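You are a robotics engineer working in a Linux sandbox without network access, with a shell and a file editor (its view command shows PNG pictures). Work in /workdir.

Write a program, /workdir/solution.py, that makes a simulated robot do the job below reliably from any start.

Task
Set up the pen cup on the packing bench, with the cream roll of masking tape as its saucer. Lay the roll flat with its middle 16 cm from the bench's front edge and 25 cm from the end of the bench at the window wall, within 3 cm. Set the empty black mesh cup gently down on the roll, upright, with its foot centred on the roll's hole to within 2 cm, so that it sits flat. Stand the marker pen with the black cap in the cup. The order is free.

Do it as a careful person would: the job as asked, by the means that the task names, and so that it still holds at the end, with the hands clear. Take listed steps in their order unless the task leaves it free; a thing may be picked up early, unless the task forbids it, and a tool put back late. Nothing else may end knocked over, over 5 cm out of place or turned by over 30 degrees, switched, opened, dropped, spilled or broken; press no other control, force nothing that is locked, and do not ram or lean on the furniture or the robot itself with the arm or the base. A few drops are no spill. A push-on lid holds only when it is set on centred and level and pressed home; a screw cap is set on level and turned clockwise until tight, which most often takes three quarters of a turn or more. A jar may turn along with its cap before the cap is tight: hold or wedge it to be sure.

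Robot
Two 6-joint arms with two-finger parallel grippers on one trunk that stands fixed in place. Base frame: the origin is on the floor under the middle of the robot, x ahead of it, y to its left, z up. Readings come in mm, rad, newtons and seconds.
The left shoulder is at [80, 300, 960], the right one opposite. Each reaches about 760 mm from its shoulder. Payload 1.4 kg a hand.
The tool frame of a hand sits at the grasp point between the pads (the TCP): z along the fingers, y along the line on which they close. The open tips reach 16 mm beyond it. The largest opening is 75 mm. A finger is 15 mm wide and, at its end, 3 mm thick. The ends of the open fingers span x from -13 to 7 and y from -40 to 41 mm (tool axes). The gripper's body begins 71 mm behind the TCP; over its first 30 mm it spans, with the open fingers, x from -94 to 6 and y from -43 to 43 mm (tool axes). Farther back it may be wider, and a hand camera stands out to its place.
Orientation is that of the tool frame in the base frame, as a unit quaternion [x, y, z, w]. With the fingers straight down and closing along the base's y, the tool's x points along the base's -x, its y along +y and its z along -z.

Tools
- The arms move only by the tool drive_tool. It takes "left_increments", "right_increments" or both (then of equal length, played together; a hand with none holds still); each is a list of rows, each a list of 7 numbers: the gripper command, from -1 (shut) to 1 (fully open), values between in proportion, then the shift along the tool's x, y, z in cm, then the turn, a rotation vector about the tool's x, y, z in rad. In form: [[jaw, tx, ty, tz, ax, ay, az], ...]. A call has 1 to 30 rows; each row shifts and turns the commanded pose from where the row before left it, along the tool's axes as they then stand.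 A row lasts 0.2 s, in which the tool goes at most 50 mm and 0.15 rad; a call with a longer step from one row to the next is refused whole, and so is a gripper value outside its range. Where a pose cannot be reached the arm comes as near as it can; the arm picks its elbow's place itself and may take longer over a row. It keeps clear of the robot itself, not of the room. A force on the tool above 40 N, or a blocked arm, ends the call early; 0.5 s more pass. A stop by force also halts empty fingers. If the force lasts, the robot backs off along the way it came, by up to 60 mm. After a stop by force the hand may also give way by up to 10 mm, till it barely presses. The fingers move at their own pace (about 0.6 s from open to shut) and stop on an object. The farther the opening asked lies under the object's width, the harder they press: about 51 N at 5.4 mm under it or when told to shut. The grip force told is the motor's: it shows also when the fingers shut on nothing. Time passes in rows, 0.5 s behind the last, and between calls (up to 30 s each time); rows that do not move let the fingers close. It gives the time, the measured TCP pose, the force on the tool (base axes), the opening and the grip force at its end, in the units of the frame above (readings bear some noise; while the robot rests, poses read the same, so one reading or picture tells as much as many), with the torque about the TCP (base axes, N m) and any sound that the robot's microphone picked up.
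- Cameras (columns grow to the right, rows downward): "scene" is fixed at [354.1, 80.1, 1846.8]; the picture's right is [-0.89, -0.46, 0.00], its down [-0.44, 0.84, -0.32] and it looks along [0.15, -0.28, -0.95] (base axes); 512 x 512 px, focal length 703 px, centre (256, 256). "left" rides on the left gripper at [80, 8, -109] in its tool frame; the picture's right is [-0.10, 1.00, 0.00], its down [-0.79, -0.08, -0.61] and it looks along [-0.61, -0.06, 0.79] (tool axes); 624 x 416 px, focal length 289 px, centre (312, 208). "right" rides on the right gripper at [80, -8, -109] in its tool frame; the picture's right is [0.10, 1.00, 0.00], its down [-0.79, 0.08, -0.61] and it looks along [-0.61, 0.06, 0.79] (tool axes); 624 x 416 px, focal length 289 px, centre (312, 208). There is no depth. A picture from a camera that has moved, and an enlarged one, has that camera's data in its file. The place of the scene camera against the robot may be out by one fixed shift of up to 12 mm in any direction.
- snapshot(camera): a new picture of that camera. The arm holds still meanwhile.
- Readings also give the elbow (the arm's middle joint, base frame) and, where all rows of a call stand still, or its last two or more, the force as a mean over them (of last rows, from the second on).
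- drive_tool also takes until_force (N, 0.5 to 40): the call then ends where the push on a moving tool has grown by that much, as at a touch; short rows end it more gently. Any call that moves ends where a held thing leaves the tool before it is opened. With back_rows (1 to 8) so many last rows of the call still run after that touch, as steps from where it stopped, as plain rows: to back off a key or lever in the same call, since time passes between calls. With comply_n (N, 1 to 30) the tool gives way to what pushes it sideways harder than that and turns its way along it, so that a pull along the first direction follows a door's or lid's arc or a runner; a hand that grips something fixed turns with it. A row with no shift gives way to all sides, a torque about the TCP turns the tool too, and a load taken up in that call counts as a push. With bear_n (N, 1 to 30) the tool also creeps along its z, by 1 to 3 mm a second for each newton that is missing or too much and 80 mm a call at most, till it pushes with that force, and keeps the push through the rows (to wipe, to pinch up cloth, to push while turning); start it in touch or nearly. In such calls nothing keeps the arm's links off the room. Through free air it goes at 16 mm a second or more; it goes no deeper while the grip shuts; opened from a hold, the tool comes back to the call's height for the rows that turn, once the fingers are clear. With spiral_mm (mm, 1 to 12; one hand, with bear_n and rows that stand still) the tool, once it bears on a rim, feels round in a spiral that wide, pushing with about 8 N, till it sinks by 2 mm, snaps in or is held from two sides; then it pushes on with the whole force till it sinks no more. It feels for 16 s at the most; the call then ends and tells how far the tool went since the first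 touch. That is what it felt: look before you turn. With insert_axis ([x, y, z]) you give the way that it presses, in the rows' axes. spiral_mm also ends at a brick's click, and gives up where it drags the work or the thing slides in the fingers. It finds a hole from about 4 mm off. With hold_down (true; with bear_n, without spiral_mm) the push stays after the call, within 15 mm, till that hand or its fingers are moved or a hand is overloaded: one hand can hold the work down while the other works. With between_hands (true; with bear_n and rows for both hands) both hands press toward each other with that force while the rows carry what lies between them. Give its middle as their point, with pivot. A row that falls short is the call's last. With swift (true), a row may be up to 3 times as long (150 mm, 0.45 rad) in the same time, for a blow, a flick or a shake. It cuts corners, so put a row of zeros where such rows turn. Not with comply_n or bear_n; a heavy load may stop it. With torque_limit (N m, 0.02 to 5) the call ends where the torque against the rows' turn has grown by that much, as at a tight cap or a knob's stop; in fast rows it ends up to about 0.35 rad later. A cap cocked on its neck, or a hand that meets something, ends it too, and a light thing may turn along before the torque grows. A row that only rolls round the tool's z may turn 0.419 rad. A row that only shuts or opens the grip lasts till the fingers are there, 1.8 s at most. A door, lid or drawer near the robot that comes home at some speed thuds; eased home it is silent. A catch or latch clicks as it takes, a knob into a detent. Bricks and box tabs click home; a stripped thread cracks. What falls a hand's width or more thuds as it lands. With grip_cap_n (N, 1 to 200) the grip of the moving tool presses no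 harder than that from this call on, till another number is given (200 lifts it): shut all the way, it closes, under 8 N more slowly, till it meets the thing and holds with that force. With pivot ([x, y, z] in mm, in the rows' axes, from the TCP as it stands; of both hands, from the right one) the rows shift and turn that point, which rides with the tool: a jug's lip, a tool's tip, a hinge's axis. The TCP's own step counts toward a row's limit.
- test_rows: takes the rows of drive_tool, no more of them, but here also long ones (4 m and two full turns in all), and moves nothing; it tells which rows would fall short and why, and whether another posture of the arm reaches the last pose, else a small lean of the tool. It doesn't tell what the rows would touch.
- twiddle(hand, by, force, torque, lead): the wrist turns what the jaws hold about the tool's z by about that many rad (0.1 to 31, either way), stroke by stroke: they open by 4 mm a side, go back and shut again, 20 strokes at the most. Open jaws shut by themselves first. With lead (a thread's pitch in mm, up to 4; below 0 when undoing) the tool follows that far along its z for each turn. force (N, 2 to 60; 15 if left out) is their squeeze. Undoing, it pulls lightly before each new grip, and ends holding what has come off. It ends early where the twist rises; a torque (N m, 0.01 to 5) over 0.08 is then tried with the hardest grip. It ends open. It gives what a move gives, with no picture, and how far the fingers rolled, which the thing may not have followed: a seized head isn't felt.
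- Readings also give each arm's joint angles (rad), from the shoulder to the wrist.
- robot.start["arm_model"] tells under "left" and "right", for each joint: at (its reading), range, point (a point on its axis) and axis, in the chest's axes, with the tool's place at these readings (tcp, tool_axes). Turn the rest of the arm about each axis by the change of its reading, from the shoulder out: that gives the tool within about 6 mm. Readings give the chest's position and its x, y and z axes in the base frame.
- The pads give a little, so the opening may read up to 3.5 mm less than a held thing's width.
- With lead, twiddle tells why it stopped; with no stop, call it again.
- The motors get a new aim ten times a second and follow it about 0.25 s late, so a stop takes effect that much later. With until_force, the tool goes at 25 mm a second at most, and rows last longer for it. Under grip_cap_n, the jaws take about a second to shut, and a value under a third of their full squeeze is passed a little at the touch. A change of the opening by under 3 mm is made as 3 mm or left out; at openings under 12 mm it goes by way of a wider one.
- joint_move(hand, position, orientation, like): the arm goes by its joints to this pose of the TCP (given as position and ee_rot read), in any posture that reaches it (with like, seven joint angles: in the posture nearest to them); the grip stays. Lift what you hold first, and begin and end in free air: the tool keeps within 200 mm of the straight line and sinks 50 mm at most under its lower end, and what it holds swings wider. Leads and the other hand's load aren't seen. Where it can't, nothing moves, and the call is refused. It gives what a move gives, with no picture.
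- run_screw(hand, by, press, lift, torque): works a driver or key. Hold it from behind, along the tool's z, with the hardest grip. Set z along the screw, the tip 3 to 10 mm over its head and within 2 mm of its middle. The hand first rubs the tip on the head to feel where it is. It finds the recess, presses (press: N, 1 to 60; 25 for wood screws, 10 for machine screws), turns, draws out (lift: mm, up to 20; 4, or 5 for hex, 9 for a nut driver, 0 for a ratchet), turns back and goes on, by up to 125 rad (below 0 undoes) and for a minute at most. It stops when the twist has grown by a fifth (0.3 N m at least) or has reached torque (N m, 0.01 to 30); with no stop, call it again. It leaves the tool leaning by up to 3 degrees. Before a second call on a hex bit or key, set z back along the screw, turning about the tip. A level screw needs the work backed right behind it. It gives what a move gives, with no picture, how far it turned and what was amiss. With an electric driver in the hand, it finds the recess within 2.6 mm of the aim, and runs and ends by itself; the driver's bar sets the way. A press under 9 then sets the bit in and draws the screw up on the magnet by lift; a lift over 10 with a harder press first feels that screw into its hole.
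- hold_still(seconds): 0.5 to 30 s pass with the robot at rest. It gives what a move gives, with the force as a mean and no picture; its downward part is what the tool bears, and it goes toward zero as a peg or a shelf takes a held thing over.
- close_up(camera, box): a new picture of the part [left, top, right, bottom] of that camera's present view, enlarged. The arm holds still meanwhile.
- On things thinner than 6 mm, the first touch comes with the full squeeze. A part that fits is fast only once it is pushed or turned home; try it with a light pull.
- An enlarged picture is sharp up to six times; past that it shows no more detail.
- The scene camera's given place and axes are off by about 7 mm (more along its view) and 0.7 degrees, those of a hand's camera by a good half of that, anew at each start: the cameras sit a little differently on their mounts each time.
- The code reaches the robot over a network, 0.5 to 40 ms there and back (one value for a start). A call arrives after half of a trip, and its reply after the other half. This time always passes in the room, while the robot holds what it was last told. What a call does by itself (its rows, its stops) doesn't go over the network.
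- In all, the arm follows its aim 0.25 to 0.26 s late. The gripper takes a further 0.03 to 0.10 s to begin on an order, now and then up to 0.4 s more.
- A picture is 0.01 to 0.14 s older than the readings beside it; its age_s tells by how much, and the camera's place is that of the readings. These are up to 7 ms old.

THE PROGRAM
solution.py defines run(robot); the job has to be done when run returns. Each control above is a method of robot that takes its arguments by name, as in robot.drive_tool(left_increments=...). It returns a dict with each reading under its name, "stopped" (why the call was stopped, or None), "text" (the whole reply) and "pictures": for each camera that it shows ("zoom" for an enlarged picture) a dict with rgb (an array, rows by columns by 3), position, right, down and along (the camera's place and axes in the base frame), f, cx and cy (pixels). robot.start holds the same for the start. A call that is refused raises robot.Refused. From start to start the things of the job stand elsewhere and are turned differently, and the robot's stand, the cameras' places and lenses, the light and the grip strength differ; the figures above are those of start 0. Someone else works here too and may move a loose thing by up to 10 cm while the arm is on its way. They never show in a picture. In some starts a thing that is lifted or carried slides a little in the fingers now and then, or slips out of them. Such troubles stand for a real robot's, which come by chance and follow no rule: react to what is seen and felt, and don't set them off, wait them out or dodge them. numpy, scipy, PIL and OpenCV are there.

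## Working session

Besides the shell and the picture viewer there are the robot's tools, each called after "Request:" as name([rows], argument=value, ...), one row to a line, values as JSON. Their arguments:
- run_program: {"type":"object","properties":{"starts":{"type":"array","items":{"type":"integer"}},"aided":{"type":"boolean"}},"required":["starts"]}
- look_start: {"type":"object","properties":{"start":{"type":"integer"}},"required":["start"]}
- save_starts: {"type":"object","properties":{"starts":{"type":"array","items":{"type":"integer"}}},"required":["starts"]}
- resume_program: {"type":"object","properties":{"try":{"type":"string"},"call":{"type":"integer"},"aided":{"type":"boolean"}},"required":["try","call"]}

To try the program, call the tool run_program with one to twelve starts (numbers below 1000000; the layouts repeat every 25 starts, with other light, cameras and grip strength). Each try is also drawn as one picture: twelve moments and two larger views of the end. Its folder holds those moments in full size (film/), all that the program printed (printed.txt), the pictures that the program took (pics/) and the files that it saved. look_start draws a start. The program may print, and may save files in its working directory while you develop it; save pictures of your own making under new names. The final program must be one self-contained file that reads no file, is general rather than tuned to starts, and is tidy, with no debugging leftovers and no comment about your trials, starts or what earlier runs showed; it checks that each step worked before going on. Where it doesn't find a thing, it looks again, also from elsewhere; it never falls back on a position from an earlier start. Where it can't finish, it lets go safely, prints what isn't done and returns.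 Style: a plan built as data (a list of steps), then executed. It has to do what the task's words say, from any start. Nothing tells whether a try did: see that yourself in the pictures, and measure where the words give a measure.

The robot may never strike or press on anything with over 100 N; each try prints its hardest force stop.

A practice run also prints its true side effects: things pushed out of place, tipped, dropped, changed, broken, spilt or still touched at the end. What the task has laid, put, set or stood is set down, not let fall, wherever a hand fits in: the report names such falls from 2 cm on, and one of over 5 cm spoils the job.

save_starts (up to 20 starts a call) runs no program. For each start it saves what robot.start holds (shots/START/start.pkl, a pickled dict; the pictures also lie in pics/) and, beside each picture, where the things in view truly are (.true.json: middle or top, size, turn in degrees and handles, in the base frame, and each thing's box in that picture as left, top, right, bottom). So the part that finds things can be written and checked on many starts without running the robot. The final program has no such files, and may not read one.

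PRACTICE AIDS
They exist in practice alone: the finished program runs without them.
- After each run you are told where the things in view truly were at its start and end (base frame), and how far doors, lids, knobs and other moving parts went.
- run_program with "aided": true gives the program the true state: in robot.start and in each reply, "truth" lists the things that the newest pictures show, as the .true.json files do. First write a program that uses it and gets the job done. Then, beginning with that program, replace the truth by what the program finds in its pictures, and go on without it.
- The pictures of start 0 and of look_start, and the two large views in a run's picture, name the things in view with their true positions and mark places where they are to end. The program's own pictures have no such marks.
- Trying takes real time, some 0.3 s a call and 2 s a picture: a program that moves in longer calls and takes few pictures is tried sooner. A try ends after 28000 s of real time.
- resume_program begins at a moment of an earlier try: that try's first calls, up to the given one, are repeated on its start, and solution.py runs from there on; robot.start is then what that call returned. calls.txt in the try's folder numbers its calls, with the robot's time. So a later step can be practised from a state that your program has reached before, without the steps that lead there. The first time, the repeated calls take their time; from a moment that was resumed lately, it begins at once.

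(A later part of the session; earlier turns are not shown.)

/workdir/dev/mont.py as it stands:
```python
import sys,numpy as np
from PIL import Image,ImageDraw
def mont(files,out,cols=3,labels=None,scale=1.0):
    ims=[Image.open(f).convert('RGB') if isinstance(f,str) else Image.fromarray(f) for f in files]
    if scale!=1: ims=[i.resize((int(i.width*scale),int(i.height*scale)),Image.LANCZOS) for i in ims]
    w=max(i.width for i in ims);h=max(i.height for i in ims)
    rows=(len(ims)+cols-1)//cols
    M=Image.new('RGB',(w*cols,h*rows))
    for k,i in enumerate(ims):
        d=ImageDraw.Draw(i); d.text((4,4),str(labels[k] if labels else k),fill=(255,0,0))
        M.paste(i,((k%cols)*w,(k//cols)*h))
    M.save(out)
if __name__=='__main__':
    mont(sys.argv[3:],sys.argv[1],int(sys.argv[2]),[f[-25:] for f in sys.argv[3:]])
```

```bash
cd /workdir && cat src/1_see.py
```

```text
"""Lays the tape roll at its place on the bench, sets the mesh cup on it and stands the marker in the cup.

Things are found by fitting their outlines to the pictures. All places are kept as the scene camera sees
them; each hand learns from its own camera how its readings differ from that. Lengths are in mm.
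"""
import copy
from dataclasses import dataclass
from itertools import product
from typing import Callable

import cv2
import numpy as np
from scipy.spatial.transform import Rotation, Slerp

FROM_FRONT, FROM_END = 160.0, 250.0
BENCH_TOP, SLAB = 850.0, 28.0
UP = np.array([0.0, 0.0, 1.0])
DARK, BRIGHT, PALE, MESH = range(4)
RANDOM = np.random.default_rng(0)


class Trouble(Exception):
    """A step went otherwise than planned: the robot lets go, looks again and retries."""


def unit(vector):
    vector = np.asarray(vector, float)
    return vector / np.maximum(np.linalg.norm(vector, axis=-1, keepdims=True), 1e-9)


def level(vector):
    return np.asarray(vector, float) * [1, 1, 0]


def norm(vector):
    return float(np.linalg.norm(vector))


def turn(rotvec):
    return Rotation.from_rotvec(rotvec).as_matrix()


def rotvec_of(matrix):
    return Rotation.from_matrix(matrix).as_rotvec()


def angle_between(a, b):
    return float(np.arctan2(norm(np.cross(a, b)), np.dot(a, b)))


def swing_onto(a, b):
    """The least turn that takes direction a to direction b."""
    return turn(unit(np.cross(a, b)) * angle_between(a, b))


# ---------------------------------------------------------------- the things and how they are seen

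@dataclass(frozen=True)
class Shape:
    """A solid of revolution; heights count along its axis from its middle, and each edge names the cue that
    is high on its inner side."""
    name: str
    radius: float
    length: float
    corners: tuple  # radius, height, outer (1) or inner (-1) wall, upper (1) or lower (-1) face, cue
    marks: tuple    # radius, height, the face's normal, the way to the inner side (both radial, axial), cue
    flanks: tuple   # radius, from height, to height, cue
    sure: float     # share of the outline that has to match
    bands: tuple = ()  # inner and outer radius, from and to height, of black parts against which no edge shows


ROLL = Shape("roll", 56.0, 25.0,
             corners=((56, 12.5, 1, 1, PALE), (56, -12.5, 1, -1, PALE)),
             marks=((40.7, 12.5, (0, 1), (1, 0), BRIGHT),),
             flanks=((56, -11, 11, PALE),), sure=0.55)
CUP = Shape("cup", 40.0, 98.0,
            corners=((40.8, 49, 1, 1, DARK), (40.8, 42.9, 1, -1, DARK), (37.8, 49, -1, 1, DARK),
                     (37.8, 42.7, -1, -1, DARK), (39.6, -49, 1, -1, DARK), (41, -39.5, 1, 1, DARK)),
            marks=(),
            flanks=((39.4, -36, 39, MESH), (40.8, 44.5, 47.5, MESH)), sure=0.55,
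            bands=((37.8, 40.8, 42.9, 49), (0, 40.1, -49, -39.5)))
PEN = Shape("pen", 9.0, 135.0,
            corners=((7.2, 67.5, 1, 1, DARK), (8.2, -67.5, 1, -1, DARK)),
            marks=((8.5, 18.7, (1, 0), (0, -1), BRIGHT), (8.3, -59.5, (1, 0), (0, 1), BRIGHT)),
            flanks=((8.8, 22, 62, DARK), (8.4, -57, 16, PALE)), sure=0.7)


@dataclass
class Thing:
    """A shape at a place. The cup's axis points to its mouth, the pen's to its cap."""
    shape: Shape
    middle: np.ndarray
    axis: np.ndarray
    quality: float = 0.0
    share: float = 0.0

    def along(self, height):
        return self.middle + height * self.axis

    @property
    def foot(self):
        return self.along(-np.sign(self.axis[2]) * self.shape.length / 2)

    @property
    def tilt(self):
        return angle_between(self.axis, UP)

    @property
    def top(self):
        return self.middle[2] + half_height(self.shape, self.axis)

    @property
    def bottom(self):
        return self.middle[2] - half_height(self.shape, self.axis)

    @property
    def sure(self):
        return self.quality >= self.shape.sure

    @property
    def askew(self):
        return angle_between(self.axis, self.levelled().axis)

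    def levelled(self):
        """The thing standing plumb or lying level, whichever is nearer."""
        stands = self.shape is not PEN and abs(self.axis[2]) > 0.7
        return Thing(self.shape, self.middle, np.sign(self.axis[2]) * UP if stands else unit(level(self.axis)))

    def apart(self, other, distance):
        return norm(level(self.middle - other.middle)) > distance or angle_between(self.axis, other.axis) > 0.17

    def skin(self):
        """Points on the circles round its ends and its middle."""
        first = unit(np.cross(self.axis, [0.3, 0.5, 0.1]))
        ring = turn(np.outer(np.arange(12) * np.pi / 6, self.axis)) @ first * self.shape.radius
        return np.concatenate([self.along(k * self.shape.length) + ring for k in (-0.5, 0, 0.5)])


def half_height(shape, axis):
    upright = np.minimum(np.abs(axis[..., 2]), 1)
    return upright * shape.length / 2 + np.sqrt(1 - upright ** 2) * shape.radius


def eye_frames(middle, axis, eye):
    """For things at these places, the rows (towards the eye, sideways, axis)."""
    out = eye - middle
    first = unit(out - np.sum(out * axis, -1, keepdims=True) * axis)
    return np.stack([first, np.cross(axis, first), axis], -2)


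def outline(thing, eye):
    """The edge points that show, in the thing's eye frame, with their tangents, inward directions and cues."""
    shape = thing.shape
    far, _, high = eye_frames(thing.middle, thing.axis, eye) @ (eye - thing.middle)
    parts = []

    def circle(radius, height, inward, cue, shows):
        angle = np.linspace(-np.pi, np.pi, int(np.clip(1.2 * radius, 16, 64)), endpoint=False) + 0.04
        out = np.c_[np.cos(angle), np.sin(angle), 0 * angle]
        out = out[shows(far * out[:, 0] - radius, high - height)]
        parts.append((radius * out + height * UP, np.cross(UP, out), inward[0] * out + inward[1] * UP,
                      np.full(len(out), cue)))

    for radius, height, wall, face, cue in shape.corners:
        circle(radius, height, (-wall, -face), cue, lambda a, b: (wall * a > 0) != (face * b > 0))
    for radius, height, normal, inward, cue in shape.marks:
        circle(radius, height, inward, cue, lambda a, b: normal[0] * a + normal[1] * b > 0.15 * np.hypot(a, b))
    for radius, low, top, cue in shape.flanks:
        if far > 1.5 * radius:
            heights = np.linspace(low, top, max(3, int((top - low) / 5)))[:, None]
            ones = np.ones_like(heights)
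            for sign in (1, -1):
                out = np.array([radius / far, sign * np.sqrt(1 - (radius / far) ** 2), 0.0])
                parts.append((radius * out + heights * UP, ones * UP, -ones * out, np.full(len(heights), cue)))
    points, tangents, inward, cues = (np.concatenate(column) for column in zip(*parts))
    keep = np.ones(len(points), bool)
    rays = points - 0.6 * inward - [far, 0, high]
    nearest = -far * rays[:, 0] / np.sum(rays[:, :2] ** 2, 1)
    for inner, outer, low, top in shape.bands:
        ends = np.sort(np.outer(1 / (rays[:, 2] + 1e-9), [low - high, top - high]))
        shares = np.c_[ends, np.clip(nearest, *ends.T)]
        radii = np.hypot(far + shares * rays[:, :1], shares * rays[:, 1:2])
        keep &= (radii.min(1) > outer) | (radii.max(1) < inner)
    return points[keep], tangents[keep], inward[keep], cues[keep]


def disc(radius):
    return cv2.getStructuringElement(cv2.MORPH_ELLIPSE, (2 * round(radius) + 1,) * 2)


def robust_step(rows, offset, weight, prior, drift, scale):
    """A least-squares step that pays little heed to stray edges; prior and drift tie it to the first guess."""
    step = np.zeros(rows.shape[1])
    for width in (3 * scale, 2 * scale, scale, scale):
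        w = weight / (1 + ((offset - rows @ step) / width) ** 2) ** 2
        step = np.linalg.solve(rows.T @ (rows * w[:, None]) + prior, rows.T @ (w * offset) - prior @ drift)
    return step


class View:
    """A picture with its camera, and maps of its colours relative to the bench's wood."""

    def __init__(self, picture, wood=None):
        self.eye = np.array(picture["position"], float)
        self.axes = np.array([picture["right"], picture["down"], picture["along"]], float).T
        self.f = picture["f"]
        self.centre = np.array([picture["cx"], picture["cy"]]) - 0.5
        rgb = cv2.GaussianBlur(picture["rgb"].astype(np.float32), (0, 0), 0.6) + 8
        self.height, self.width = rgb.shape[:2]
        grey = rgb.mean(2)
        warm = np.log(rgb[..., 0] / rgb[..., 2])
        lit = grey > 0.7 * np.median(grey)
        woody = lit & (warm > max(0.2, np.percentile(warm[lit], 92) - 0.15))
        if wood is None or woody.mean() > 0.08:
            woody = woody if woody.any() else lit
            wood = np.median(warm[woody]), np.median(grey[woody])
        self.wood = wood
        self.warm = warm - wood[0]
        self.light = np.log(grey / wood[1])
        shade = np.sqrt(grey / wood[1])
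        pale = np.clip(-self.warm / 0.4, -0.2, 1.3) * np.clip((self.light + 0.9) / 0.4, 0, 1)
        black = 0.6 * np.clip(-self.warm / 0.7, 0, 1) - shade / 0.4
        zoom = self.f / max(self.eye[2] - BENCH_TOP, 150)
        solid = cv2.morphologyEx(black, cv2.MORPH_OPEN, disc(0.6 * zoom))
        filled = cv2.morphologyEx(black, cv2.MORPH_CLOSE, disc(2.0 * zoom))
        self.cues = np.stack([solid, shade / 0.25, pale, filled]).astype(np.float32)
        self.hidden = np.zeros((self.height, self.width), np.uint8)

    def copy(self):
        twin = copy.copy(self)
        twin.hidden = self.hidden.copy()
        return twin

    def project(self, points):
        local = (np.asarray(points, float) - self.eye) @ self.axes
        return local[..., :2] / np.maximum(local[..., 2:], 1.0) * self.f + self.centre

    def on_plane(self, pixels, height):
        rays = np.c_[(pixels - self.centre) / self.f, np.ones(len(pixels))] @ self.axes.T
        return self.eye + rays * ((height - self.eye[2]) / np.minimum(rays[:, 2:], -1e-3))

    def scale(self, point):
        """Pixels to the mm at this point."""
        return self.f / norm(point - self.eye)

    def index(self, pixels):
        x, y = np.moveaxis(np.round(pixels).astype(int), -1, 0)
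        return np.clip(y, 0, self.height - 1), np.clip(x, 0, self.width - 1)

    def hide(self, points, margin=3):
        """Leaves what lies behind the convex hull of these points out of all fits."""
        hull = cv2.convexHull(np.clip(self.project(points), -4000, 4000).round().astype(np.int32))
        cv2.fillConvexPoly(self.hidden, hull, 1)
        cv2.polylines(self.hidden, [hull], True, 1, 2 * int(margin) + 1)

    def shows(self, pixels):
        y, x = self.index(pixels)
        return (x > 2) & (x < self.width - 3) & (y > 2) & (y < self.height - 3) & (self.hidden[y, x] == 0)

    def stripes(self, thing):
        """The steps of light along a thing's axis, as a unit vector."""
        pixels = self.project(thing.along(np.linspace(-0.49, 0.49, 130)[:, None] * thing.shape.length))
        return unit(np.diff(cv2.GaussianBlur(self.light, (0, 0), 5)[self.index(pixels)]))

    def edge_frame(self, points, tangents, inward):
        """The pixels of edge points, and the edges' outward normals in the picture."""
        pixels = self.project(points)
        normals = unit(self.project(points + 0.1 * tangents) - pixels)[..., ::-1] * [1, -1]
        wrong = np.sum(normals * (self.project(points + 0.1 * inward) - pixels), -1, keepdims=True) > 0
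        return pixels, np.where(wrong, -normals, normals)

    def nearest_edges(self, pixels, normals, cues, reach):
        """The offset along each normal to the likeliest step down of its cue, and that step's size."""
        offsets = np.arange(-reach - 2, reach + 2.01, 0.5)
        profile = np.zeros((len(pixels), len(offsets)), np.float32)
        for aside in (-1.0, 0.0, 1.0):
            base = pixels + aside * normals[:, ::-1] * [1, -1]
            grid = (base[:, None] + offsets[None, :, None] * normals[:, None]).astype(np.float32)
            for cue in np.unique(cues):
                profile[cues == cue] += cv2.remap(self.cues[cue], grid[cues == cue], None, cv2.INTER_LINEAR,
                                                  borderMode=cv2.BORDER_REPLICATE) / 3
        step = (profile[:, :-6] + profile[:, 1:-5] - profile[:, 5:-1] - profile[:, 6:]) / 2
        before, here, after = step[:, :-2], step[:, 1:-1], step[:, 2:]
        offsets = offsets[4:-4]
        merit = np.where((here >= before) & (here > after), np.minimum(here, 1), 0) * np.exp(-(offsets / reach) ** 2)
        best = np.arange(len(pixels)), merit.argmax(1)
        bend = np.minimum(before[best] + after[best] - 2 * here[best], -1e-6)
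        fine = np.clip(0.25 * (before[best] - after[best]) / bend, -0.25, 0.25)
        return offsets[best[1]] + fine, np.where(merit[best] > 0, here[best], 0)

    def pull(self, points, tangents, inward, cues, reach):
        """Which edge points show; for these their offsets to the picture's edges, the weights of the offsets,
        and how a shift of each point moves it across its edge. None if too few show."""
        pixels, normals = self.edge_frame(points, tangents, inward)
        seen = self.shows(pixels)
        if seen.sum() < 12:
            return None
        pixels, normals = pixels[seen], normals[seen]
        offset, size = self.nearest_edges(pixels, normals, cues[seen], reach)
        depth = (points[seen] - self.eye) @ self.axes[:, 2]
        slope = np.c_[self.f * normals, -np.sum(normals * (pixels - self.centre), 1)] / depth[:, None] @ self.axes.T
        return seen, offset, np.clip((size - 0.1) / 0.15, 0, 1), slope

    def contrast(self, points, tangents, inward, cues, maps, gap):
        """For each set of edge points, how well the blurred cue maps fall across its edges."""
        pixels, normals = self.edge_frame(points, tangents, inward)
        inner, outer = (maps[(cues, *self.index(pixels + way * gap * normals))] for way in (-1, 1))
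        return np.where(self.shows(pixels), np.clip(inner - outer, -0.3, 0.6), 0.1).mean(-1)

    def refine(self, guess, shift=10.0, swing=0.1):
        """Fits a thing's outline from a near guess; shift and swing (rad) say how far it is likely to be off.
        Shadow and glare blur smooth flanks, so their width is left a little free."""
        thing = Thing(guess.shape, np.array(guess.middle, float), guess.axis)
        scale = self.scale(thing.middle)
        prior = np.diag(2.0 / np.r_[np.broadcast_to(shift, 3), np.broadcast_to(swing, 3), scale, scale] ** 2)
        drift = np.zeros(8)
        widest = int(np.clip(4 * scale, 4, 10))
        for reach in (widest, widest, 4, 3, 3, 3):
            points, tangents, inward, cues = outline(thing, self.eye)
            frame = eye_frames(thing.middle, thing.axis, self.eye)
            pulled = self.pull(thing.middle + points @ frame, tangents @ frame, inward @ frame, cues, reach)
            if pulled is None:
                return Thing(guess.shape, guess.middle, guess.axis)
            seen, offset, weight, slope = pulled
            flanks = tangents[seen, 2:] * (cues[seen, None] == [DARK, PALE])
            rows = np.c_[slope, np.cross(points[seen] @ frame, slope), flanks]
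            step = robust_step(rows, offset, weight, prior, drift, max(1.0, reach / 3))
            thing.middle, thing.axis = thing.middle + step[:3], turn(step[3:6]) @ thing.axis
            drift[:6] += step[:6]
        thing.share = seen.mean()
        matched = np.abs(offset - rows @ step) < np.clip(0.8 * scale, 1.25, 2.2)
        thing.quality = float(np.mean(weight * matched)) * min(1.0, thing.share / 0.4)
        return thing

    def search(self, shape, middles, axes, shift=10.0, swing=0.1):
        """The best fit that starts from any of these many places."""
        if shape is PEN:
            pixels = self.project(middles - 5 * axes)
            white = self.shows(pixels) & (self.cues[PALE][self.index(pixels)] > 0.4)
            if white.any():
                middles, axes = middles[white], axes[white]
        sample = Thing(shape, middles.mean(0), axes[0])
        model = outline(sample, self.eye)
        gap = max(1.5, 3.2 * self.scale(sample.middle))
        maps = np.stack([cv2.GaussianBlur(cue, (0, 0), gap / 2) for cue in self.cues])
        for size, keep in ((14, 6000), (48, 600), (len(model[0]), 600)):
            points, tangents, inward, cues = (column[np.linspace(0, len(column) - 1, size).astype(int)]
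                                              for column in model)
            scores = []
            for k in range(0, len(middles), 4000):
                frames = eye_frames(middles[k:k + 4000], axes[k:k + 4000], self.eye)
                scores.append(self.contrast(middles[k:k + 4000, None] + points @ frames, tangents @ frames,
                                            inward @ frames, cues, maps, gap))
            order = np.argsort(-np.concatenate(scores))[:keep]
            middles, axes = middles[order], axes[order]
        fits = []
        while len(middles) and len(fits) < 10:
            fits.append(self.refine(Thing(shape, middles[0], axes[0]), shift, swing))
            apart = np.linalg.norm(middles - middles[0], axis=1) + 40 * np.linalg.norm(axes - axes[0], axis=1) > 7
            middles, axes = middles[apart], axes[apart]
        best = max(fits, key=lambda fit: fit.quality * fit.share ** 0.3)
        return max(best, self.refine(best, shift, swing), key=lambda fit: fit.quality)

    def search_near(self, guess, spread, swing=0.04, count=20000):
        """The best fit about a guess that may be off by this spread along, and this swing about, each base axis."""
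        middles = guess.middle + RANDOM.normal(size=(count, 3)) * spread
        axes = unit(guess.axis + np.cross(RANDOM.normal(size=(count, 3)) * swing, guess.axis))
        return self.search(guess.shape, middles, axes, swing=2 * np.array(swing))


def strewn(shape, centre, reach, tilts, count, lift=(0.0, 0.0)):
    """Random places on the bench within reach of a centre, with the axis tilted within a range (degrees)."""
    tilt, yaw = np.radians(RANDOM.uniform(*tilts, count)), RANDOM.uniform(0, 2 * np.pi, count)
    axes = np.c_[np.sin(tilt) * np.cos(yaw), np.sin(tilt) * np.sin(yaw), np.cos(tilt)]
    heights = BENCH_TOP + half_height(shape, axes) + RANDOM.uniform(*lift, count)
    return np.c_[centre[:2] + RANDOM.uniform(-reach, reach, (count, 2)), heights], axes
```

```bash
cd /workdir && python3 dev/lk.py 37/55 58 64 66 69 78 90
```

```text
(no output)
```

View /workdir/view/a.png

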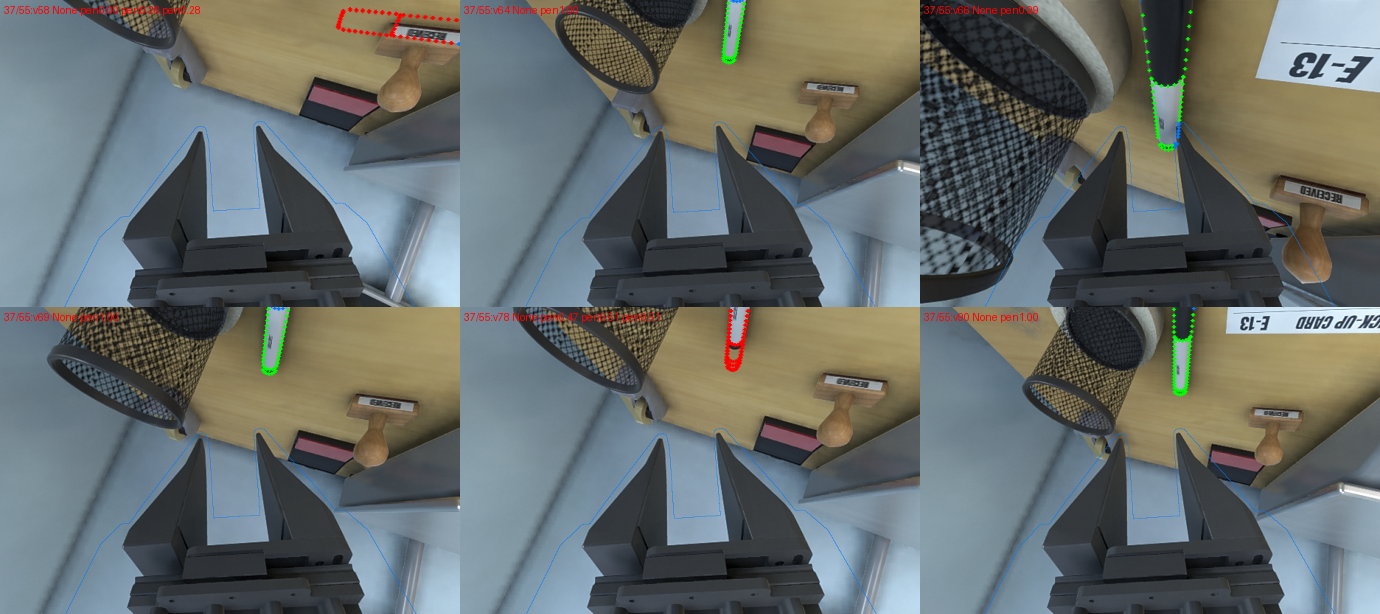

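```bash
cd /workdir && cat src/2_hand.py
```

```text
# ---------------------------------------------------------------- the arms

UPPER_ARM, FOREARM, ELBOW_BEND, WRIST_LINK = 264.0, 252.1, 0.24, 74.0
WRIST, WRIST_RADIUS, WRISTS_APART = np.array([-44.0, 0.0, -166.5]), 42.0, 165.0
FULL_OPENING = 75.0
FINGER_TIP = np.array([[6, 0, 16], [6, 3, 16], [-6, 0, 16], [-6, 3, 16]], float)
FINGER_BLADE = np.array([[6, 7, -11], [-22, 6, -2], [6, 14, -27], [-40, 12, -25], [6, 21, -42], [6, 25, -58],
                         [6, 0, -58], [-60, 18, -45], [-60, 0, -45], [-90, 22, -60], [-90, 0, -60]], float)
PALM = np.array([[x, y, z] for x in (8, -44, -94) for y in (-48, 0, 48) for z in (-62, -92)], float)
HOUSING = np.array([[x, y, z] for x, y in ((-10, 0), (-44, 34), (-44, -34), (-78, 0)) for z in (-125, -165, -205)]
                   + [[-135, 0, -165], [-135, 0, -205]], float)
CAMERA = np.array([[x, y, z] for x in (74, 108) for y in (-23, 23) for z in (-100, -136)] + [[35, 0, -128]], float)


@dataclass
class Pose:
    """The place and the axes (columns) of a tool, or of many."""
    at: np.ndarray
    axes: np.ndarray

    def __getitem__(self, index):
        return Pose(self.at[index], self.axes[index])

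    def moved(self, shift):
        return Pose(self.at + shift, self.axes)

    def carry(self, points):
        """Points given in the tool's frame, in the base frame."""
        return self.at[..., None, :] + points @ np.swapaxes(self.axes, -1, -2)

    @property
    def heading(self):
        """The level direction in which the fingers lean, or would if they were raised."""
        return unit(np.cross(self.axes[..., 1], UP))


def tilted(heading, tilt):
    """The tool's axes with the fingers raised by tilt from straight down towards a level heading."""
    across = np.cross(UP, heading)
    fingers = np.sin(tilt) * heading - np.cos(tilt) * UP
    return np.c_[np.cross(across, fingers), across, fingers]


def waiting(chest, side):
    """Where an arm waits: drawn in and, on the left, where there is no wall, swung out of the other's way."""
    heading = turn((0.52 if side > 0 else 0.04) * UP)[:, 0]
    return Pose(chest + [60, 300 * side, 45] + 250 * heading, tilted(heading, 0.5))


def turning(stages, share):
    """The axes at these shares of an even turn through the stages."""
    return Slerp(np.linspace(0, 1, len(stages)), Rotation.from_matrix(stages))(share).as_matrix()


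def both_fingers(points, opening):
    points = points + [0, opening / 2, 0]
    return points, points * [1, -1, 1]


def finger_edges(opening):
    """The fingers' outline as the hand's camera sees it: points, tangents and inward directions."""
    strokes = (((6, 0.6, 14.4), (6, 1.9, 14.4), 3, (0, 0, -1)), ((6, 2.8, 12.4), (6, 7.2, -12.1), 10, (0, -1, 0)),
               ((6, 7.2, -12.1), (6, 20, -42.7), 10, (0, -1, 0)), ((-8, -0.3, 12.3), (-40, 1, -25.7), 12, (0, 1, 0)))
    points = np.concatenate([np.linspace(a, b, n) for a, b, n, _ in strokes])
    tangents = np.concatenate([np.tile(unit(np.subtract(b, a)), (n, 1)) for a, b, n, _ in strokes])
    inward = np.concatenate([np.tile(way, (n, 1)) for _, _, n, way in strokes])
    return (np.concatenate(both_fingers(points, opening)), np.concatenate(both_fingers(tangents, 0)),
            np.concatenate(both_fingers(inward, 0)))


class Hand:
    """One arm. Its poses are told in the scene camera's frame; aim and read are in the robot's own."""

    def __init__(self, robot, name):
        self.robot, self.name = robot, name
        self.side = 1 if name == "left" else -1
        chest = np.array(robot.start["chest position"], float)
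        self.base = chest + [60, 300 * self.side, 0]
        self.rest, self.other_wrist = waiting(chest, self.side), waiting(chest, -self.side).carry(WRIST[None])[0]
        self.bias, self.twist, self.matched = np.zeros(3), np.eye(3), False
        self.mounts, self.wood = [], None
        self.jaw, self.parked = 1.0, False
        self.load = self.origin = None
        self.failed, self.way_out = [], UP
        self.note(robot.start)
        self.aim = self.read
        self.make_view(robot.start["pictures"][name])

    def note(self, reply):
        self.read = Pose(np.array(reply[self.name + "_position"], float),
                         Rotation.from_quat(reply[self.name + "_ee_rot"]).as_matrix())
        self.opening = reply[self.name + "_opening"]
        self.bearing = reply[self.name + "_wrist_force"][2]
        self.elbow = np.array(reply[self.name + "_elbow"], float)

    @property
    def pose(self):
        return Pose(self.read.at - self.bias, self.read.axes @ self.twist)

    @property
    def aimed(self):
        return Pose(self.aim.at - self.bias, self.aim.axes @ self.twist)

    def as_read(self, pose):
        return Pose(pose.at + self.bias, pose.axes @ self.twist.T)

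    def outward(self, point):
        return unit(level(point - self.base))

    def joint_slack(self, read):
        """How far poses keep from the arm's limits, in mm of reach or hundredths of a rad."""
        wrist = read.at + read.axes @ WRIST - self.base
        out = unit(level(wrist))
        x, z = read.axes[..., 0], read.axes[..., 2]
        swing = np.arcsin(np.clip(np.sum(z * np.cross(UP, out), -1), -1, 1))
        pitch = np.arctan2(np.sum(z * out, -1), z[..., 2]) % (2 * np.pi)
        unrolled = np.cos(pitch)[..., None] * out - np.sin(pitch)[..., None] * UP
        roll = np.arctan2(np.sum(x * np.cross(z, unrolled), -1), np.sum(x * unrolled, -1))
        ahead = np.sum(wrist * out, -1) - 20 - WRIST_LINK * np.sin(pitch)
        above = wrist[..., 2] - WRIST_LINK * np.cos(pitch)
        stretch = np.hypot(ahead, above)
        fold = np.arccos(np.clip((stretch ** 2 - UPPER_ARM ** 2 - FOREARM ** 2) / (2 * UPPER_ARM * FOREARM), -1, 1))
        shoulder = np.arctan2(ahead, above) - np.arctan2(FOREARM * np.sin(fold), UPPER_ARM + FOREARM * np.cos(fold))
        angles = np.min([1.536 - np.abs(pitch - shoulder - fold - ELBOW_BEND), 1.536 - np.abs(swing),
                         2.059 - np.abs(roll), 2.7 - fold, shoulder + 0.75], 0)
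        return np.minimum(UPPER_ARM + FOREARM - stretch, 100 * angles)

    def slack(self, pose):
        """How far poses keep from the arm's limits and from the other arm, which waits."""
        read = self.as_read(pose)
        apart = np.linalg.norm(level(read.at + read.axes @ WRIST - self.other_wrist), axis=-1)
        return np.minimum(self.joint_slack(read), apart - WRISTS_APART)

    def doubt(self, poses):
        """A cost for each grasp that is like one that has failed."""
        return sum(25.0 * ((np.linalg.norm(poses.at - pose.at, axis=-1) < 15)
                           & (np.sum(poses.axes * pose.axes, (-1, -2)) > 2.96)) for pose in self.failed)

    # -- moving

    def play(self, aims):
        """Sends one row for each of these poses (as read)."""
        rows = [[self.jaw, *(a.axes.T @ (b.at - a.at) / 10), *rotvec_of(a.axes.T @ b.axes)]
                for a, b in zip([self.aim, *aims], aims)]
        reply = self.robot.drive_tool(**{self.name + "_increments": np.array(rows).tolist()})
        self.note(reply)
        self.parked = False
        self.aim = self.read if reply["stopped"] or "out of reach" in reply["text"] else aims[-1]
        if reply["stopped"]:
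            raise Trouble(f"the {self.name} hand was stopped: {reply['stopped']}")

    def drive(self, aims, pace):
        """Leads the aim through these poses (as read), easing in and out, at most pace mm a row."""
        places = np.array([self.aim.at, *aims.at])
        turns = Rotation.from_matrix([self.aim.axes, *aims.axes])
        effort = np.maximum(np.linalg.norm(np.diff(places, axis=0), axis=1) / pace,
                            (turns[1:] * turns[:-1].inv()).magnitude() / 0.11)
        clock = np.r_[0, np.cumsum(effort + 1e-6)]
        count = int(np.ceil(clock[-1])) + (2 if clock[-1] > 1.5 else 0)
        speeds = np.minimum(1, np.minimum(np.arange(1, count + 1), np.arange(count, 0, -1)) / 3)
        times = np.minimum(np.cumsum(speeds) / speeds.sum(), 1) * clock[-1]
        steps = Pose(np.transpose([np.interp(times, clock, column) for column in places.T]),
                     Slerp(clock, turns)(times).as_matrix())
        least = min(1.0, self.joint_slack(self.aim) - 0.1)
        for _ in range(30):
            beyond = self.joint_slack(steps) < least
            steps.at[beyond] -= unit(steps.at[beyond] + steps.axes[beyond] @ WRIST - self.base)
        if beyond.any():
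            raise Trouble(f"the {self.name} arm can't reach that far")
        for first in range(0, count, 30):
            self.play([steps[k] for k in range(first, min(count, first + 30))])

    def follow(self, path, pace=30.0):
        self.drive(self.as_read(path), pace)

    def nudge(self, shift, swing=np.zeros(3), pace=8.0):
        self.drive(Pose(np.array([self.aim.at + shift]), np.array([turn(swing) @ self.aim.axes])), pace)

    def reach(self, pose, within=2.0, pace=10.0, tries=5):
        """Goes straight to a near pose, and trims the aim until the soft joints have really got there."""
        for attempt in range(tries):
            miss, swing = pose.at - self.pose.at, rotvec_of(pose.axes @ self.pose.axes.T)
            if norm(miss) < within and norm(swing) < 0.012 * within:
                return
            if attempt and norm(self.aim.at - self.read.at) > 30:
                break
            self.nudge(miss, swing, pace)
        if norm(pose.at - self.pose.at) > within + 7:
            raise Trouble(f"the {self.name} hand doesn't get where it is sent")

    def sink(self, pose, near):
        """Comes down on a pose in short steps, and tells how far over it the tool has come to rest. Friction in
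        the joints halts it now and then, so a halt is a touch only this near the pose or under a clear load.
        After a touch it eases off, so that nothing springs when the fingers open."""
        lost = 0.0
        for _ in range(60):
            miss, swing = pose.at - self.pose.at, rotvec_of(pose.axes @ self.pose.axes.T)
            high = -miss[2]
            loaded = self.bearing > 5 or self.read.at[2] - self.aim.at[2] > 26
            touches = lost > 3 and (high < near or loaded)
            if touches:
                self.nudge((lost - 2) * UP)
            if touches or high < 0.8:
                return high
            step = float(np.clip(0.6 * (high - near), min(high + 0.7, 2.0 if near else 3.0), 12.0))
            trim = 0.5 * (high > max(near, 4) and not lost)
            self.nudge(np.clip(trim * level(miss), -2, 2) - step * UP, trim * swing, pace=5.0)
            gone = high + pose.at[2] - self.pose.at[2]
            lost = lost + step - gone if gone < 0.4 * step else 0.0
        raise Trouble(f"the {self.name} hand doesn't come down")

    def set_jaw(self, opening):
        self.jaw = 2 * opening / FULL_OPENING - 1
        self.play([self.aim] * 2)

    # -- what it is made of and what it holds

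    def hull(self, opening=None):
        """Points of the hand in the tool's frame: the finger tips, and all the rest."""
        opening = self.opening if opening is None else opening
        return (np.concatenate(both_fingers(FINGER_TIP, opening)),
                np.concatenate([*both_fingers(FINGER_BLADE, opening), PALM, HOUSING, CAMERA]))

    def hold(self, thing):
        pose = self.pose
        self.load = Thing(thing.shape, pose.axes.T @ (thing.middle - pose.at), pose.axes.T @ thing.axis)

    @property
    def held(self):
        pose = self.pose
        return Thing(self.load.shape, pose.at + pose.axes @ self.load.middle, pose.axes @ self.load.axis)

    def slid(self, count):
        """Random places to which the load may have slid and swung between the pads."""
        swings, pose = turn(RANDOM.normal(size=(count, 3)) * [0.02, 0.4, 0.02]), self.pose
        middles = swings @ self.load.middle + RANDOM.normal(size=(count, 3)) * [8, 1.5, 8]
        return pose.carry(middles), swings @ self.load.axis @ pose.axes.T

    def hide_from(self, view):
        """Masks this arm in the scene camera's view."""
        pose = self.pose
        margin = (6 if self.matched else 25) * view.scale(pose.at)
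        fingers = np.concatenate(both_fingers(np.r_[FINGER_TIP, FINGER_BLADE], self.opening))
        for part in (fingers, np.r_[PALM, HOUSING], CAMERA):
            view.hide(pose.carry(part), margin)
        wrist, ahead = pose.carry(WRIST[None])[0], pose.axes[:, 2]
        motor = wrist + 65 * unit(np.cross(ahead, np.cross(UP, self.outward(wrist))))
        for part in ([wrist, motor], [wrist, wrist - WRIST_LINK * ahead, self.elbow - self.bias]):
            view.hide(part, margin + 40 * view.scale(wrist))

    # -- its camera

    def look(self):
        return self.make_view(self.robot.snapshot(camera=self.name)["pictures"][self.name])

    def make_view(self, picture):
        view = View(picture, self.wood)
        self.wood = view.wood
        if len(self.mounts) < 5 and self.opening > 30 and self.load is None:
            self.find_mount(view)
        mount = np.median(self.mounts, 0) if self.mounts else np.zeros(3)
        pose, back = self.pose, self.read.axes.T
        view.eye = pose.at + pose.axes @ (back @ (view.eye - self.read.at) - mount)
        view.axes = pose.axes @ back @ view.axes
        for finger in both_fingers(np.r_[FINGER_TIP, FINGER_BLADE], self.opening):
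            view.hide(pose.carry(finger))
        view.hide(pose.carry(np.r_[PALM, [[6, -45, -52], [6, 45, -52]]]))
        return view

    def find_mount(self, view):
        """Measures how the camera sits, from where its picture shows the open fingers."""
        points, tangents, inward = finger_edges(self.opening)
        points, tangents, inward = self.read.carry(points), tangents @ self.read.axes.T, inward @ self.read.axes.T
        cues = np.full(len(points), DARK)
        shifts = RANDOM.normal(size=(5000, 3)) * 4.5
        maps = cv2.GaussianBlur(view.cues[DARK], (0, 0), 1.5)[None]
        shift = shifts[view.contrast(points + shifts[:, None], tangents, inward, cues, maps, 3).argmax()]
        for reach in (6, 4, 3, 2, 2):
            _, offset, weight, slope = view.pull(points + shift, tangents, inward, cues, reach)
            shift = shift + robust_step(slope, offset, weight, np.eye(3) / 30, shift, 1.0)
        if np.mean(weight * (np.abs(offset) < 1.2)) > 0.72:
            self.mounts.append(self.read.axes.T @ shift)

    def match(self, seen, known, pose):
        """Corrects this arm's frame so that a thing seen from a pose falls where it is known to be."""
        lying = abs(known.axis[2]) < 0.5
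        swing = swing_onto(*(level(thing.axis) if lying else thing.axis for thing in (seen, known)))
        self.bias = self.bias + pose.at + swing @ (seen.middle - pose.at) - known.middle
        self.twist = self.twist @ pose.axes.T @ swing @ pose.axes
        self.matched = True
```

```bash
cd /workdir && cat src/3_bench.py; cat dev/piv.py
```

```text
# ---------------------------------------------------------------- the bench and the room over it

CELL, CLUTTER_HEIGHT, WALL_GAP = 5.0, 75.0, 120.0
SCALE_CORNER, SCALE_HEIGHT = np.array([180.0, 510.0]), 95.0  # the parcel scale, which the camera may not show


def find_corner(view):
    """The front corner of the bench at the window wall, and the directions (back, along) away from it."""
    wood = ((view.warm > -0.17) & (view.light > -0.7)).astype(np.uint8)
    wood = cv2.morphologyEx(wood, cv2.MORPH_OPEN, np.ones((5, 5), np.uint8))
    contours = cv2.findContours(wood, cv2.RETR_EXTERNAL, cv2.CHAIN_APPROX_NONE)[0]
    if not contours:
        return None
    pixels = max(contours, key=cv2.contourArea)[:, 0].astype(float)
    pixels = pixels[view.shows(pixels)]
    points = view.on_plane(pixels, BENCH_TOP)
    points = points[np.linalg.norm(points - view.eye, axis=1) < 1800]
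    if len(points) < 100:
        return None
    best = None
    for yaw in np.radians(np.arange(-20, 20.1, 0.2)):
        ways = turn(yaw * UP)[:, :2].T
        depth = points @ ways.T
        edges = np.percentile(depth, 2, axis=0)
        on_edge = np.abs(depth - edges - 1) < 2.5
        if best is None or on_edge.sum() > best[0].sum():
            best = on_edge, depth, ways
    on_edge, depth, ways = best
    corner = BENCH_TOP * UP
    for k, way in enumerate(ways):
        if on_edge[:, k].sum() < 25 or np.ptp(depth[on_edge[:, k], 1 - k]) < 70:
            return None
        edge = np.median(depth[on_edge[:, k], k]) - 0.5 / view.scale(points.mean(0))
        # From outside an edge, the wood ends at the lower side of the slab.
        outside = max(0.0, edge - view.eye @ way)
        corner = corner + way * (edge + outside * SLAB / (view.eye[2] - BENCH_TOP))
    return corner, ways


class Bench:
    """The bench's corner, the things of the job, and a map of whatever else stands about."""

    def __init__(self, corner, ways):
        self.corner, self.ways = corner, ways
        self.goal = self.spot(FROM_FRONT, FROM_END)
        self.things, self.pen_stands = {}, False
        cells = np.stack(np.meshgrid(np.arange(130), np.arange(150), indexing="ij"), -1)
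        self.cells = corner + (cells + 0.5) * CELL @ ways
        self.free = np.full(self.cells.shape[:2], 1000.0)
        self.bare = np.zeros(self.cells.shape[:2])

    def spot(self, back, along):
        return self.corner + np.array([back, along]) @ self.ways

    def local(self, points):
        return (points - self.corner) @ self.ways.T

    def riders(self, shape):
        """The things that go along with this one."""
        return {CUP, PEN} if shape is CUP and self.pen_stands else {shape}

    def map_clutter(self, view):
        """Marks what is neither wood, nor flat white paper, nor a thing of the job."""
        seen = view.shows(view.project(self.cells))
        for thing in self.things.values():
            view.hide(thing.skin(), 4)
        pixels = view.project(self.cells)
        warm, light = view.warm[view.index(pixels)], view.light[view.index(pixels)]
        other = view.shows(pixels) & ((warm < -0.3) | (light < -0.6))
        paper = cv2.dilate((other & (light > 0.3)).astype(np.uint8), np.ones((3, 3), np.uint8)) > 0
        standing = cv2.morphologyEx((other & ~paper).astype(np.uint8), cv2.MORPH_OPEN, np.ones((3, 3), np.uint8))
        self.free = cv2.distanceTransform(1 - standing, cv2.DIST_L2, 5) * CELL
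        bare = np.pad((seen & ~paper & (standing == 0)).astype(np.uint8), 1)
        self.bare = cv2.distanceTransform(bare, cv2.DIST_L2, 5)[1:-1, 1:-1] * CELL

    @staticmethod
    def gap(points, thing):
        """The level distance of points from a thing."""
        half = level(thing.axis) * thing.shape.length / 2
        offset = level(points - thing.middle)
        share = np.clip(offset @ half / max(half @ half, 1e-6), -1, 1)
        return np.linalg.norm(offset - share[..., None] * half, axis=-1) - thing.shape.radius

    def lack(self, points, margin, without=(), floor=None):
        """How much higher each set of points would have to be to clear everything by the margin; floor is
        the margin over the bare bench where it is another."""
        local = self.local(points)
        need = np.where(local.min(-1) > -margin, BENCH_TOP + (margin if floor is None else floor), 0.0)
        cell = np.clip((local / CELL).astype(int), 0, np.array(self.free.shape) - 1)
        crowded = (self.free[cell[..., 0], cell[..., 1]] < margin) & (local.min(-1) > 0)
        need = np.where(crowded, BENCH_TOP + CLUTTER_HEIGHT + margin, need)
        for shape, thing in self.things.items():
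            if shape not in without:
                need = np.where(self.gap(points, thing) < margin, np.maximum(need, thing.top + margin), need)
        return (need - points[..., 2]).max(-1)

    def lack_of(self, hand, pose, margin):
        """The same for a hand with its load."""
        points = np.concatenate([*hand.hull(), *([hand.load.skin()] if hand.load else [])])
        return self.lack(pose.carry(points), margin, self.riders(hand.load.shape) if hand.load else ())

    def crowding(self, points, without=(), floor=None):
        """A cost for each set of points that grows as it comes close to something; infinite if it touches."""
        return sum(np.where(self.lack(points, margin, without, floor) > 0, cost, 0.0)
                   for margin, cost in ((3, np.inf), (8, 25), (14, 10), (22, 4)))

    def slack(self, hand, pose):
        """How far poses keep from the arm's limits, from the other arm, from the window wall and from the scale."""
        off_wall = self.local(pose.carry(hand.hull()[1]))[..., 1].min(-1) + WALL_GAP
        wrist = pose.at + pose.axes @ WRIST
        beside = np.linalg.norm(np.maximum(SCALE_CORNER - self.local(wrist), 0), axis=-1)
        off_scale = np.hypot(beside, np.maximum(wrist[..., 2] - BENCH_TOP - SCALE_HEIGHT, 0)) - WRIST_RADIUS
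        return np.min([hand.slack(pose), off_wall, off_scale], 0)

    def strain(self, hand, pose, lift):
        """A cost for each pose that the arm has to reach, also lifted: infinite if it can't, high if it hardly can."""
        slack = np.minimum(self.slack(hand, pose), self.slack(hand, pose.moved(lift)) + 2)
        askew = 1 - np.sum(pose.heading * hand.outward(pose.at), -1)
        return np.where(slack < 4.5, np.inf, 1.5 * np.maximum(0, 16 - slack) + 6 * np.maximum(0, 8 - slack) + 4 * askew)

    def has_room(self, thing, room):
        """Whether a thing would rest on bare bench, this far from the others and from the roll's place."""
        points = thing.skin()
        cell = np.clip((self.local(points) / CELL).astype(int), 0, np.array(self.bare.shape) - 1)
        others = [other for other in self.things.values() if other.shape not in self.riders(thing.shape)]
        others.append(Thing(ROLL, self.goal, UP))
        return self.bare[tuple(cell.T)].min() > 18 and all(self.gap(points, other).min() > room for other in others)

    def route(self, hand, end, margin):
        """A path to a pose that keeps the hand and its load clear and in reach, and the load low and well over
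        the bench where it can; None if there is none."""
        start, share = hand.aimed, np.linspace(0, 1, 25)
        out = hand.outward((start.at + end.at) / 2)
        aside = np.cross(UP, out)
        bends = [a * out + b * aside + c * UP for a in (0, -60, -120, 60) for b in (0, -80, 80) for c in (0, -30)]
        turns = [turning([start.axes, end.axes], share ** timing) for timing in (1.0, 0.5, 2.0)]
        turns.append(turning([start.axes, tilted(out, 0.6), end.axes], share))
        least, best = min(2.0, self.slack(hand, start) - 0.1), (np.inf, None)
        for bend in bends:
            places = start.at + np.outer(share, end.at - start.at) + np.outer(np.sin(np.pi * share), bend)
            run = np.r_[0, np.cumsum(np.linalg.norm(np.diff(level(places), axis=0), axis=1) + 2)]
            for rank, axes in enumerate(turns):
                lack = np.maximum(self.lack_of(hand, Pose(places, axes), margin), 0)
                lift = (lack - 1.2 * np.abs(run[:, None] - run)).max(1)
                path = Pose(places + np.outer(lift, UP), axes)
                slack = self.slack(hand, path).min()
                cost = run[-1] + 4 * lift.max() + 60 * lift[[0, -1]].any() + 5 * max(0, 8 - slack) + 15 * rank
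                if hand.load:
                    cost += 12 * np.maximum(0, 60 - self.local(path.carry(hand.load.middle[None]))).sum(-1).mean()
                if slack > least and cost < best[0]:
                    best = cost, Pose(np.array([*path.at, end.at]), np.array([*axes, end.axes]))
        return best[1]


# ---------------------------------------------------------------- ways to take a thing and to put it down

@dataclass
class Grasp:
    """A way to hold a thing, from which the tool's pose follows for any place of the thing."""
    tilt: float     # of the fingers from the thing's axis (roll, cup) or from straight down (pen)
    turn: float     # about the thing's axis
    side: int       # which wall, or towards which end of the pen the camera stands
    offset: float = 0.0  # of the grip on the pen from its middle

    def pose(self, thing):
        return self.on_pen(thing) if thing.shape is PEN else self.on_wall(thing)

    def depth(self, shape):
        """How far the finger tips dip under the thing's top. A low finger follows a curved wall only a short way."""
        return 19.0 if shape is not CUP else float(np.clip(26 / np.tan(self.tilt), 6.5, 18))

    def hover(self, thing):
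        """The way from the grasp to a pose clear over it."""
        return (self.depth(thing.shape) + 17) * (UP if thing.shape is PEN else thing.axis)

    def on_wall(self, thing):
        """One finger inside and one outside, with the part that dips in centred on the wall's tangent."""
        wall, depth = 46.5 if thing.shape is ROLL else 38.0, self.depth(thing.shape)
        ahead = turn(self.turn * thing.axis) @ swing_onto(UP, thing.axis)[:, 0]
        across = np.cross(thing.axis, ahead)
        sin, cos = np.sin(self.tilt), np.cos(self.tilt)
        fingers = sin * ahead - cos * thing.axis
        back = -depth * sin / cos
        front = 12 * cos + (depth - 12 * sin) * np.tan(np.radians(42) - self.tilt)
        corner = thing.along(thing.shape.length / 2 - depth) + self.side * wall * across - (back + front) / 2 * ahead
        axes = np.c_[np.cross(across, fingers), across, fingers]
        return Pose(corner - axes @ FINGER_TIP[0], axes)

    def on_pen(self, thing):
        """Across the barrel, with the finger tips just over the bench."""
        way = self.side * thing.axis
        across = unit(np.cross(-UP, way))
        frame = turn(self.turn * way) @ np.c_[way, across, np.cross(way, across)]
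        depth = PEN.radius - 3.0 - PEN_OPENING / 2 * abs(np.sin(self.turn)) * 0.8
        lowest = 16 * np.cos(self.tilt) + 6 * abs(np.sin(self.tilt))
        at = thing.middle - (self.offset + 9 * np.sin(self.tilt)) * way + (depth - lowest) * frame[:, 2]
        return Pose(at, frame @ turn([0, self.tilt, 0]))


PEN_OPENING, PEN_GRIP = 36.0, 48.0
OPENING = {ROLL: 50.0, CUP: 40.0, PEN: PEN_OPENING}
WIDTH = {ROLL: (13.0, 26.0), CUP: (1.2, 14.0), PEN: (11.0, 22.0)}
HOVER = 36.0
# The cup's foot is hardly wider than the roll's hole. It stands firm when it is a little off the middle, so that
# one side bears well, and when the pen leans to that side.
CUP_OFFSET, CUP_FLOOR, PEN_LEAN = 5.0, 5.0, np.radians(12)


def grasps(shape, to_stand):
    """All ways to hold a thing, each with a cost. A pen that is to stand is held at an end, cap away if it can be."""
    if shape is PEN:
        if to_stand:
            return [(Grasp(np.radians(tilt), np.radians(roll), side, PEN_GRIP),
                     1.6 * abs(roll) + 0.3 * abs(tilt - 8) + 1.2 * max(0, -tilt) + 35 * (side < 0))
                    for tilt in range(-14, 31, 4) for roll in range(-16, 17, 4) for side in (1, -1)]
        return [(Grasp(np.radians(tilt), np.radians(roll), side, offset),
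                 1.6 * abs(roll) + 0.3 * abs(tilt) + 0.2 * abs(offset))
                for tilt in range(-48, 41, 8) for roll in range(-24, 25, 6) for side in (1, -1)
                for offset in (0, 45, -45)]
    best, steepest = (30, 50) if shape is ROLL else (38, 80)
    return [(Grasp(np.radians(tilt), np.radians(heading), side), 0.8 * abs(tilt - best) + (side < 0))
            for tilt in range(14, steepest + 1, 2) for heading in range(0, 360, 10) for side in (1, -1)]


@dataclass
class Placing:
    """How a held thing is to end after coming down from so much higher: its point anchor at the spot, its
    direction up pointing towards, and, if it matters, one more of its directions roughly along another. The
    thing's own point and directions are given in the tool's frame."""
    anchor: np.ndarray
    up: np.ndarray
    spot: np.ndarray
    towards: np.ndarray
    lift: float
    along: tuple = ()

    def best(self, bench, hand, shape, near=None):
        """The cheapest pose of the tool for it, or the one turned least from a near pose, and its cost."""
        axes = turn(np.outer(np.radians(np.arange(0, 360, 5)), self.towards)) @ swing_onto(self.up, self.towards)
        if near is not None:
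            axes = (swing_onto(near.axes @ self.up, self.towards) @ near.axes)[None]
        elif self.along:
            axes = axes[axes @ self.along[0] @ self.along[1] > 0.96]
        poses = Pose(self.spot - axes @ self.anchor, axes)
        cost = bench.strain(hand, poses, self.lift * UP)
        if near is None and np.isfinite(cost).any():
            handled = {PEN, CUP} if shape is PEN else bench.riders(shape)
            cost = cost + bench.crowding(poses.carry(hand.hull(OPENING[shape])[1]), handled)
        return poses[cost.argmin()], cost.min()


def flat_on(spot, pointing=None):
    """Makes the placing that stands a held roll or cup on a spot, or lays a held pen there, pointing so."""
    def placing(load, was_up):
        if load.shape is PEN:
            up = unit(was_up - (was_up @ load.axis) * load.axis)
            return Placing(load.middle - PEN.radius * up, up, spot, UP, HOVER, (load.axis, unit(level(pointing))))
        return Placing(load.along(-load.shape.length / 2), load.axis, spot, UP, HOVER + 8)
    return placing


def into(cup, way):
    """Makes the placing that stands a held pen on the middle of the cup's floor, leaning in a level direction."""
    def placing(load, _):
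        down = np.sign(load.axis @ load.middle) * load.axis
        return Placing(load.middle + PEN.length / 2 * down, -down, cup.foot + CUP_FLOOR * UP,
                       np.cos(PEN_LEAN) * UP + np.sin(PEN_LEAN) * way, CUP.length + 26)
    return placing


_bo=Job.bring_over_cup; _look=Hand.look
def _loosen(h):
    k={h.name+'_increments':[[-1,0,0,0,0,0,0]]*3}
    a=h.robot.drive_tool(grip_cap_n=1,**k); b=h.robot.drive_tool(grip_cap_n=200,**k); h.note(b)
    _bi.print('HARNESS loosens',_S['mode'],a[h.name+'_opening'],a[h.name+'_finger_force'],b[h.name+'_finger_force'])
def _bring(s,h):
    _S.setdefault('mode',int(abs(s.bench.corner[0]*1000))%3); _S.setdefault('k',0); _S['on']=True
    try: return _bo(s,h)
    finally: _S['on']=False
def _lk(h):
    if _S.get('on'):
        _S['k']+=1
        if _S['k']==(1,1,3)[_S['mode']]: _loosen(h)
    return _look(h)
Job.bring_over_cup=_bring; Hand.look=_lk
_st=View.stripes
def _stripes(v,t):
    r=_st(v,t)
    if _S.get('tag') is None and 'ref' in _S: print('   stripes %.2f'%(r@_S['ref']))
    _S['ref']=r; return r
View.stripes=_stripes
```

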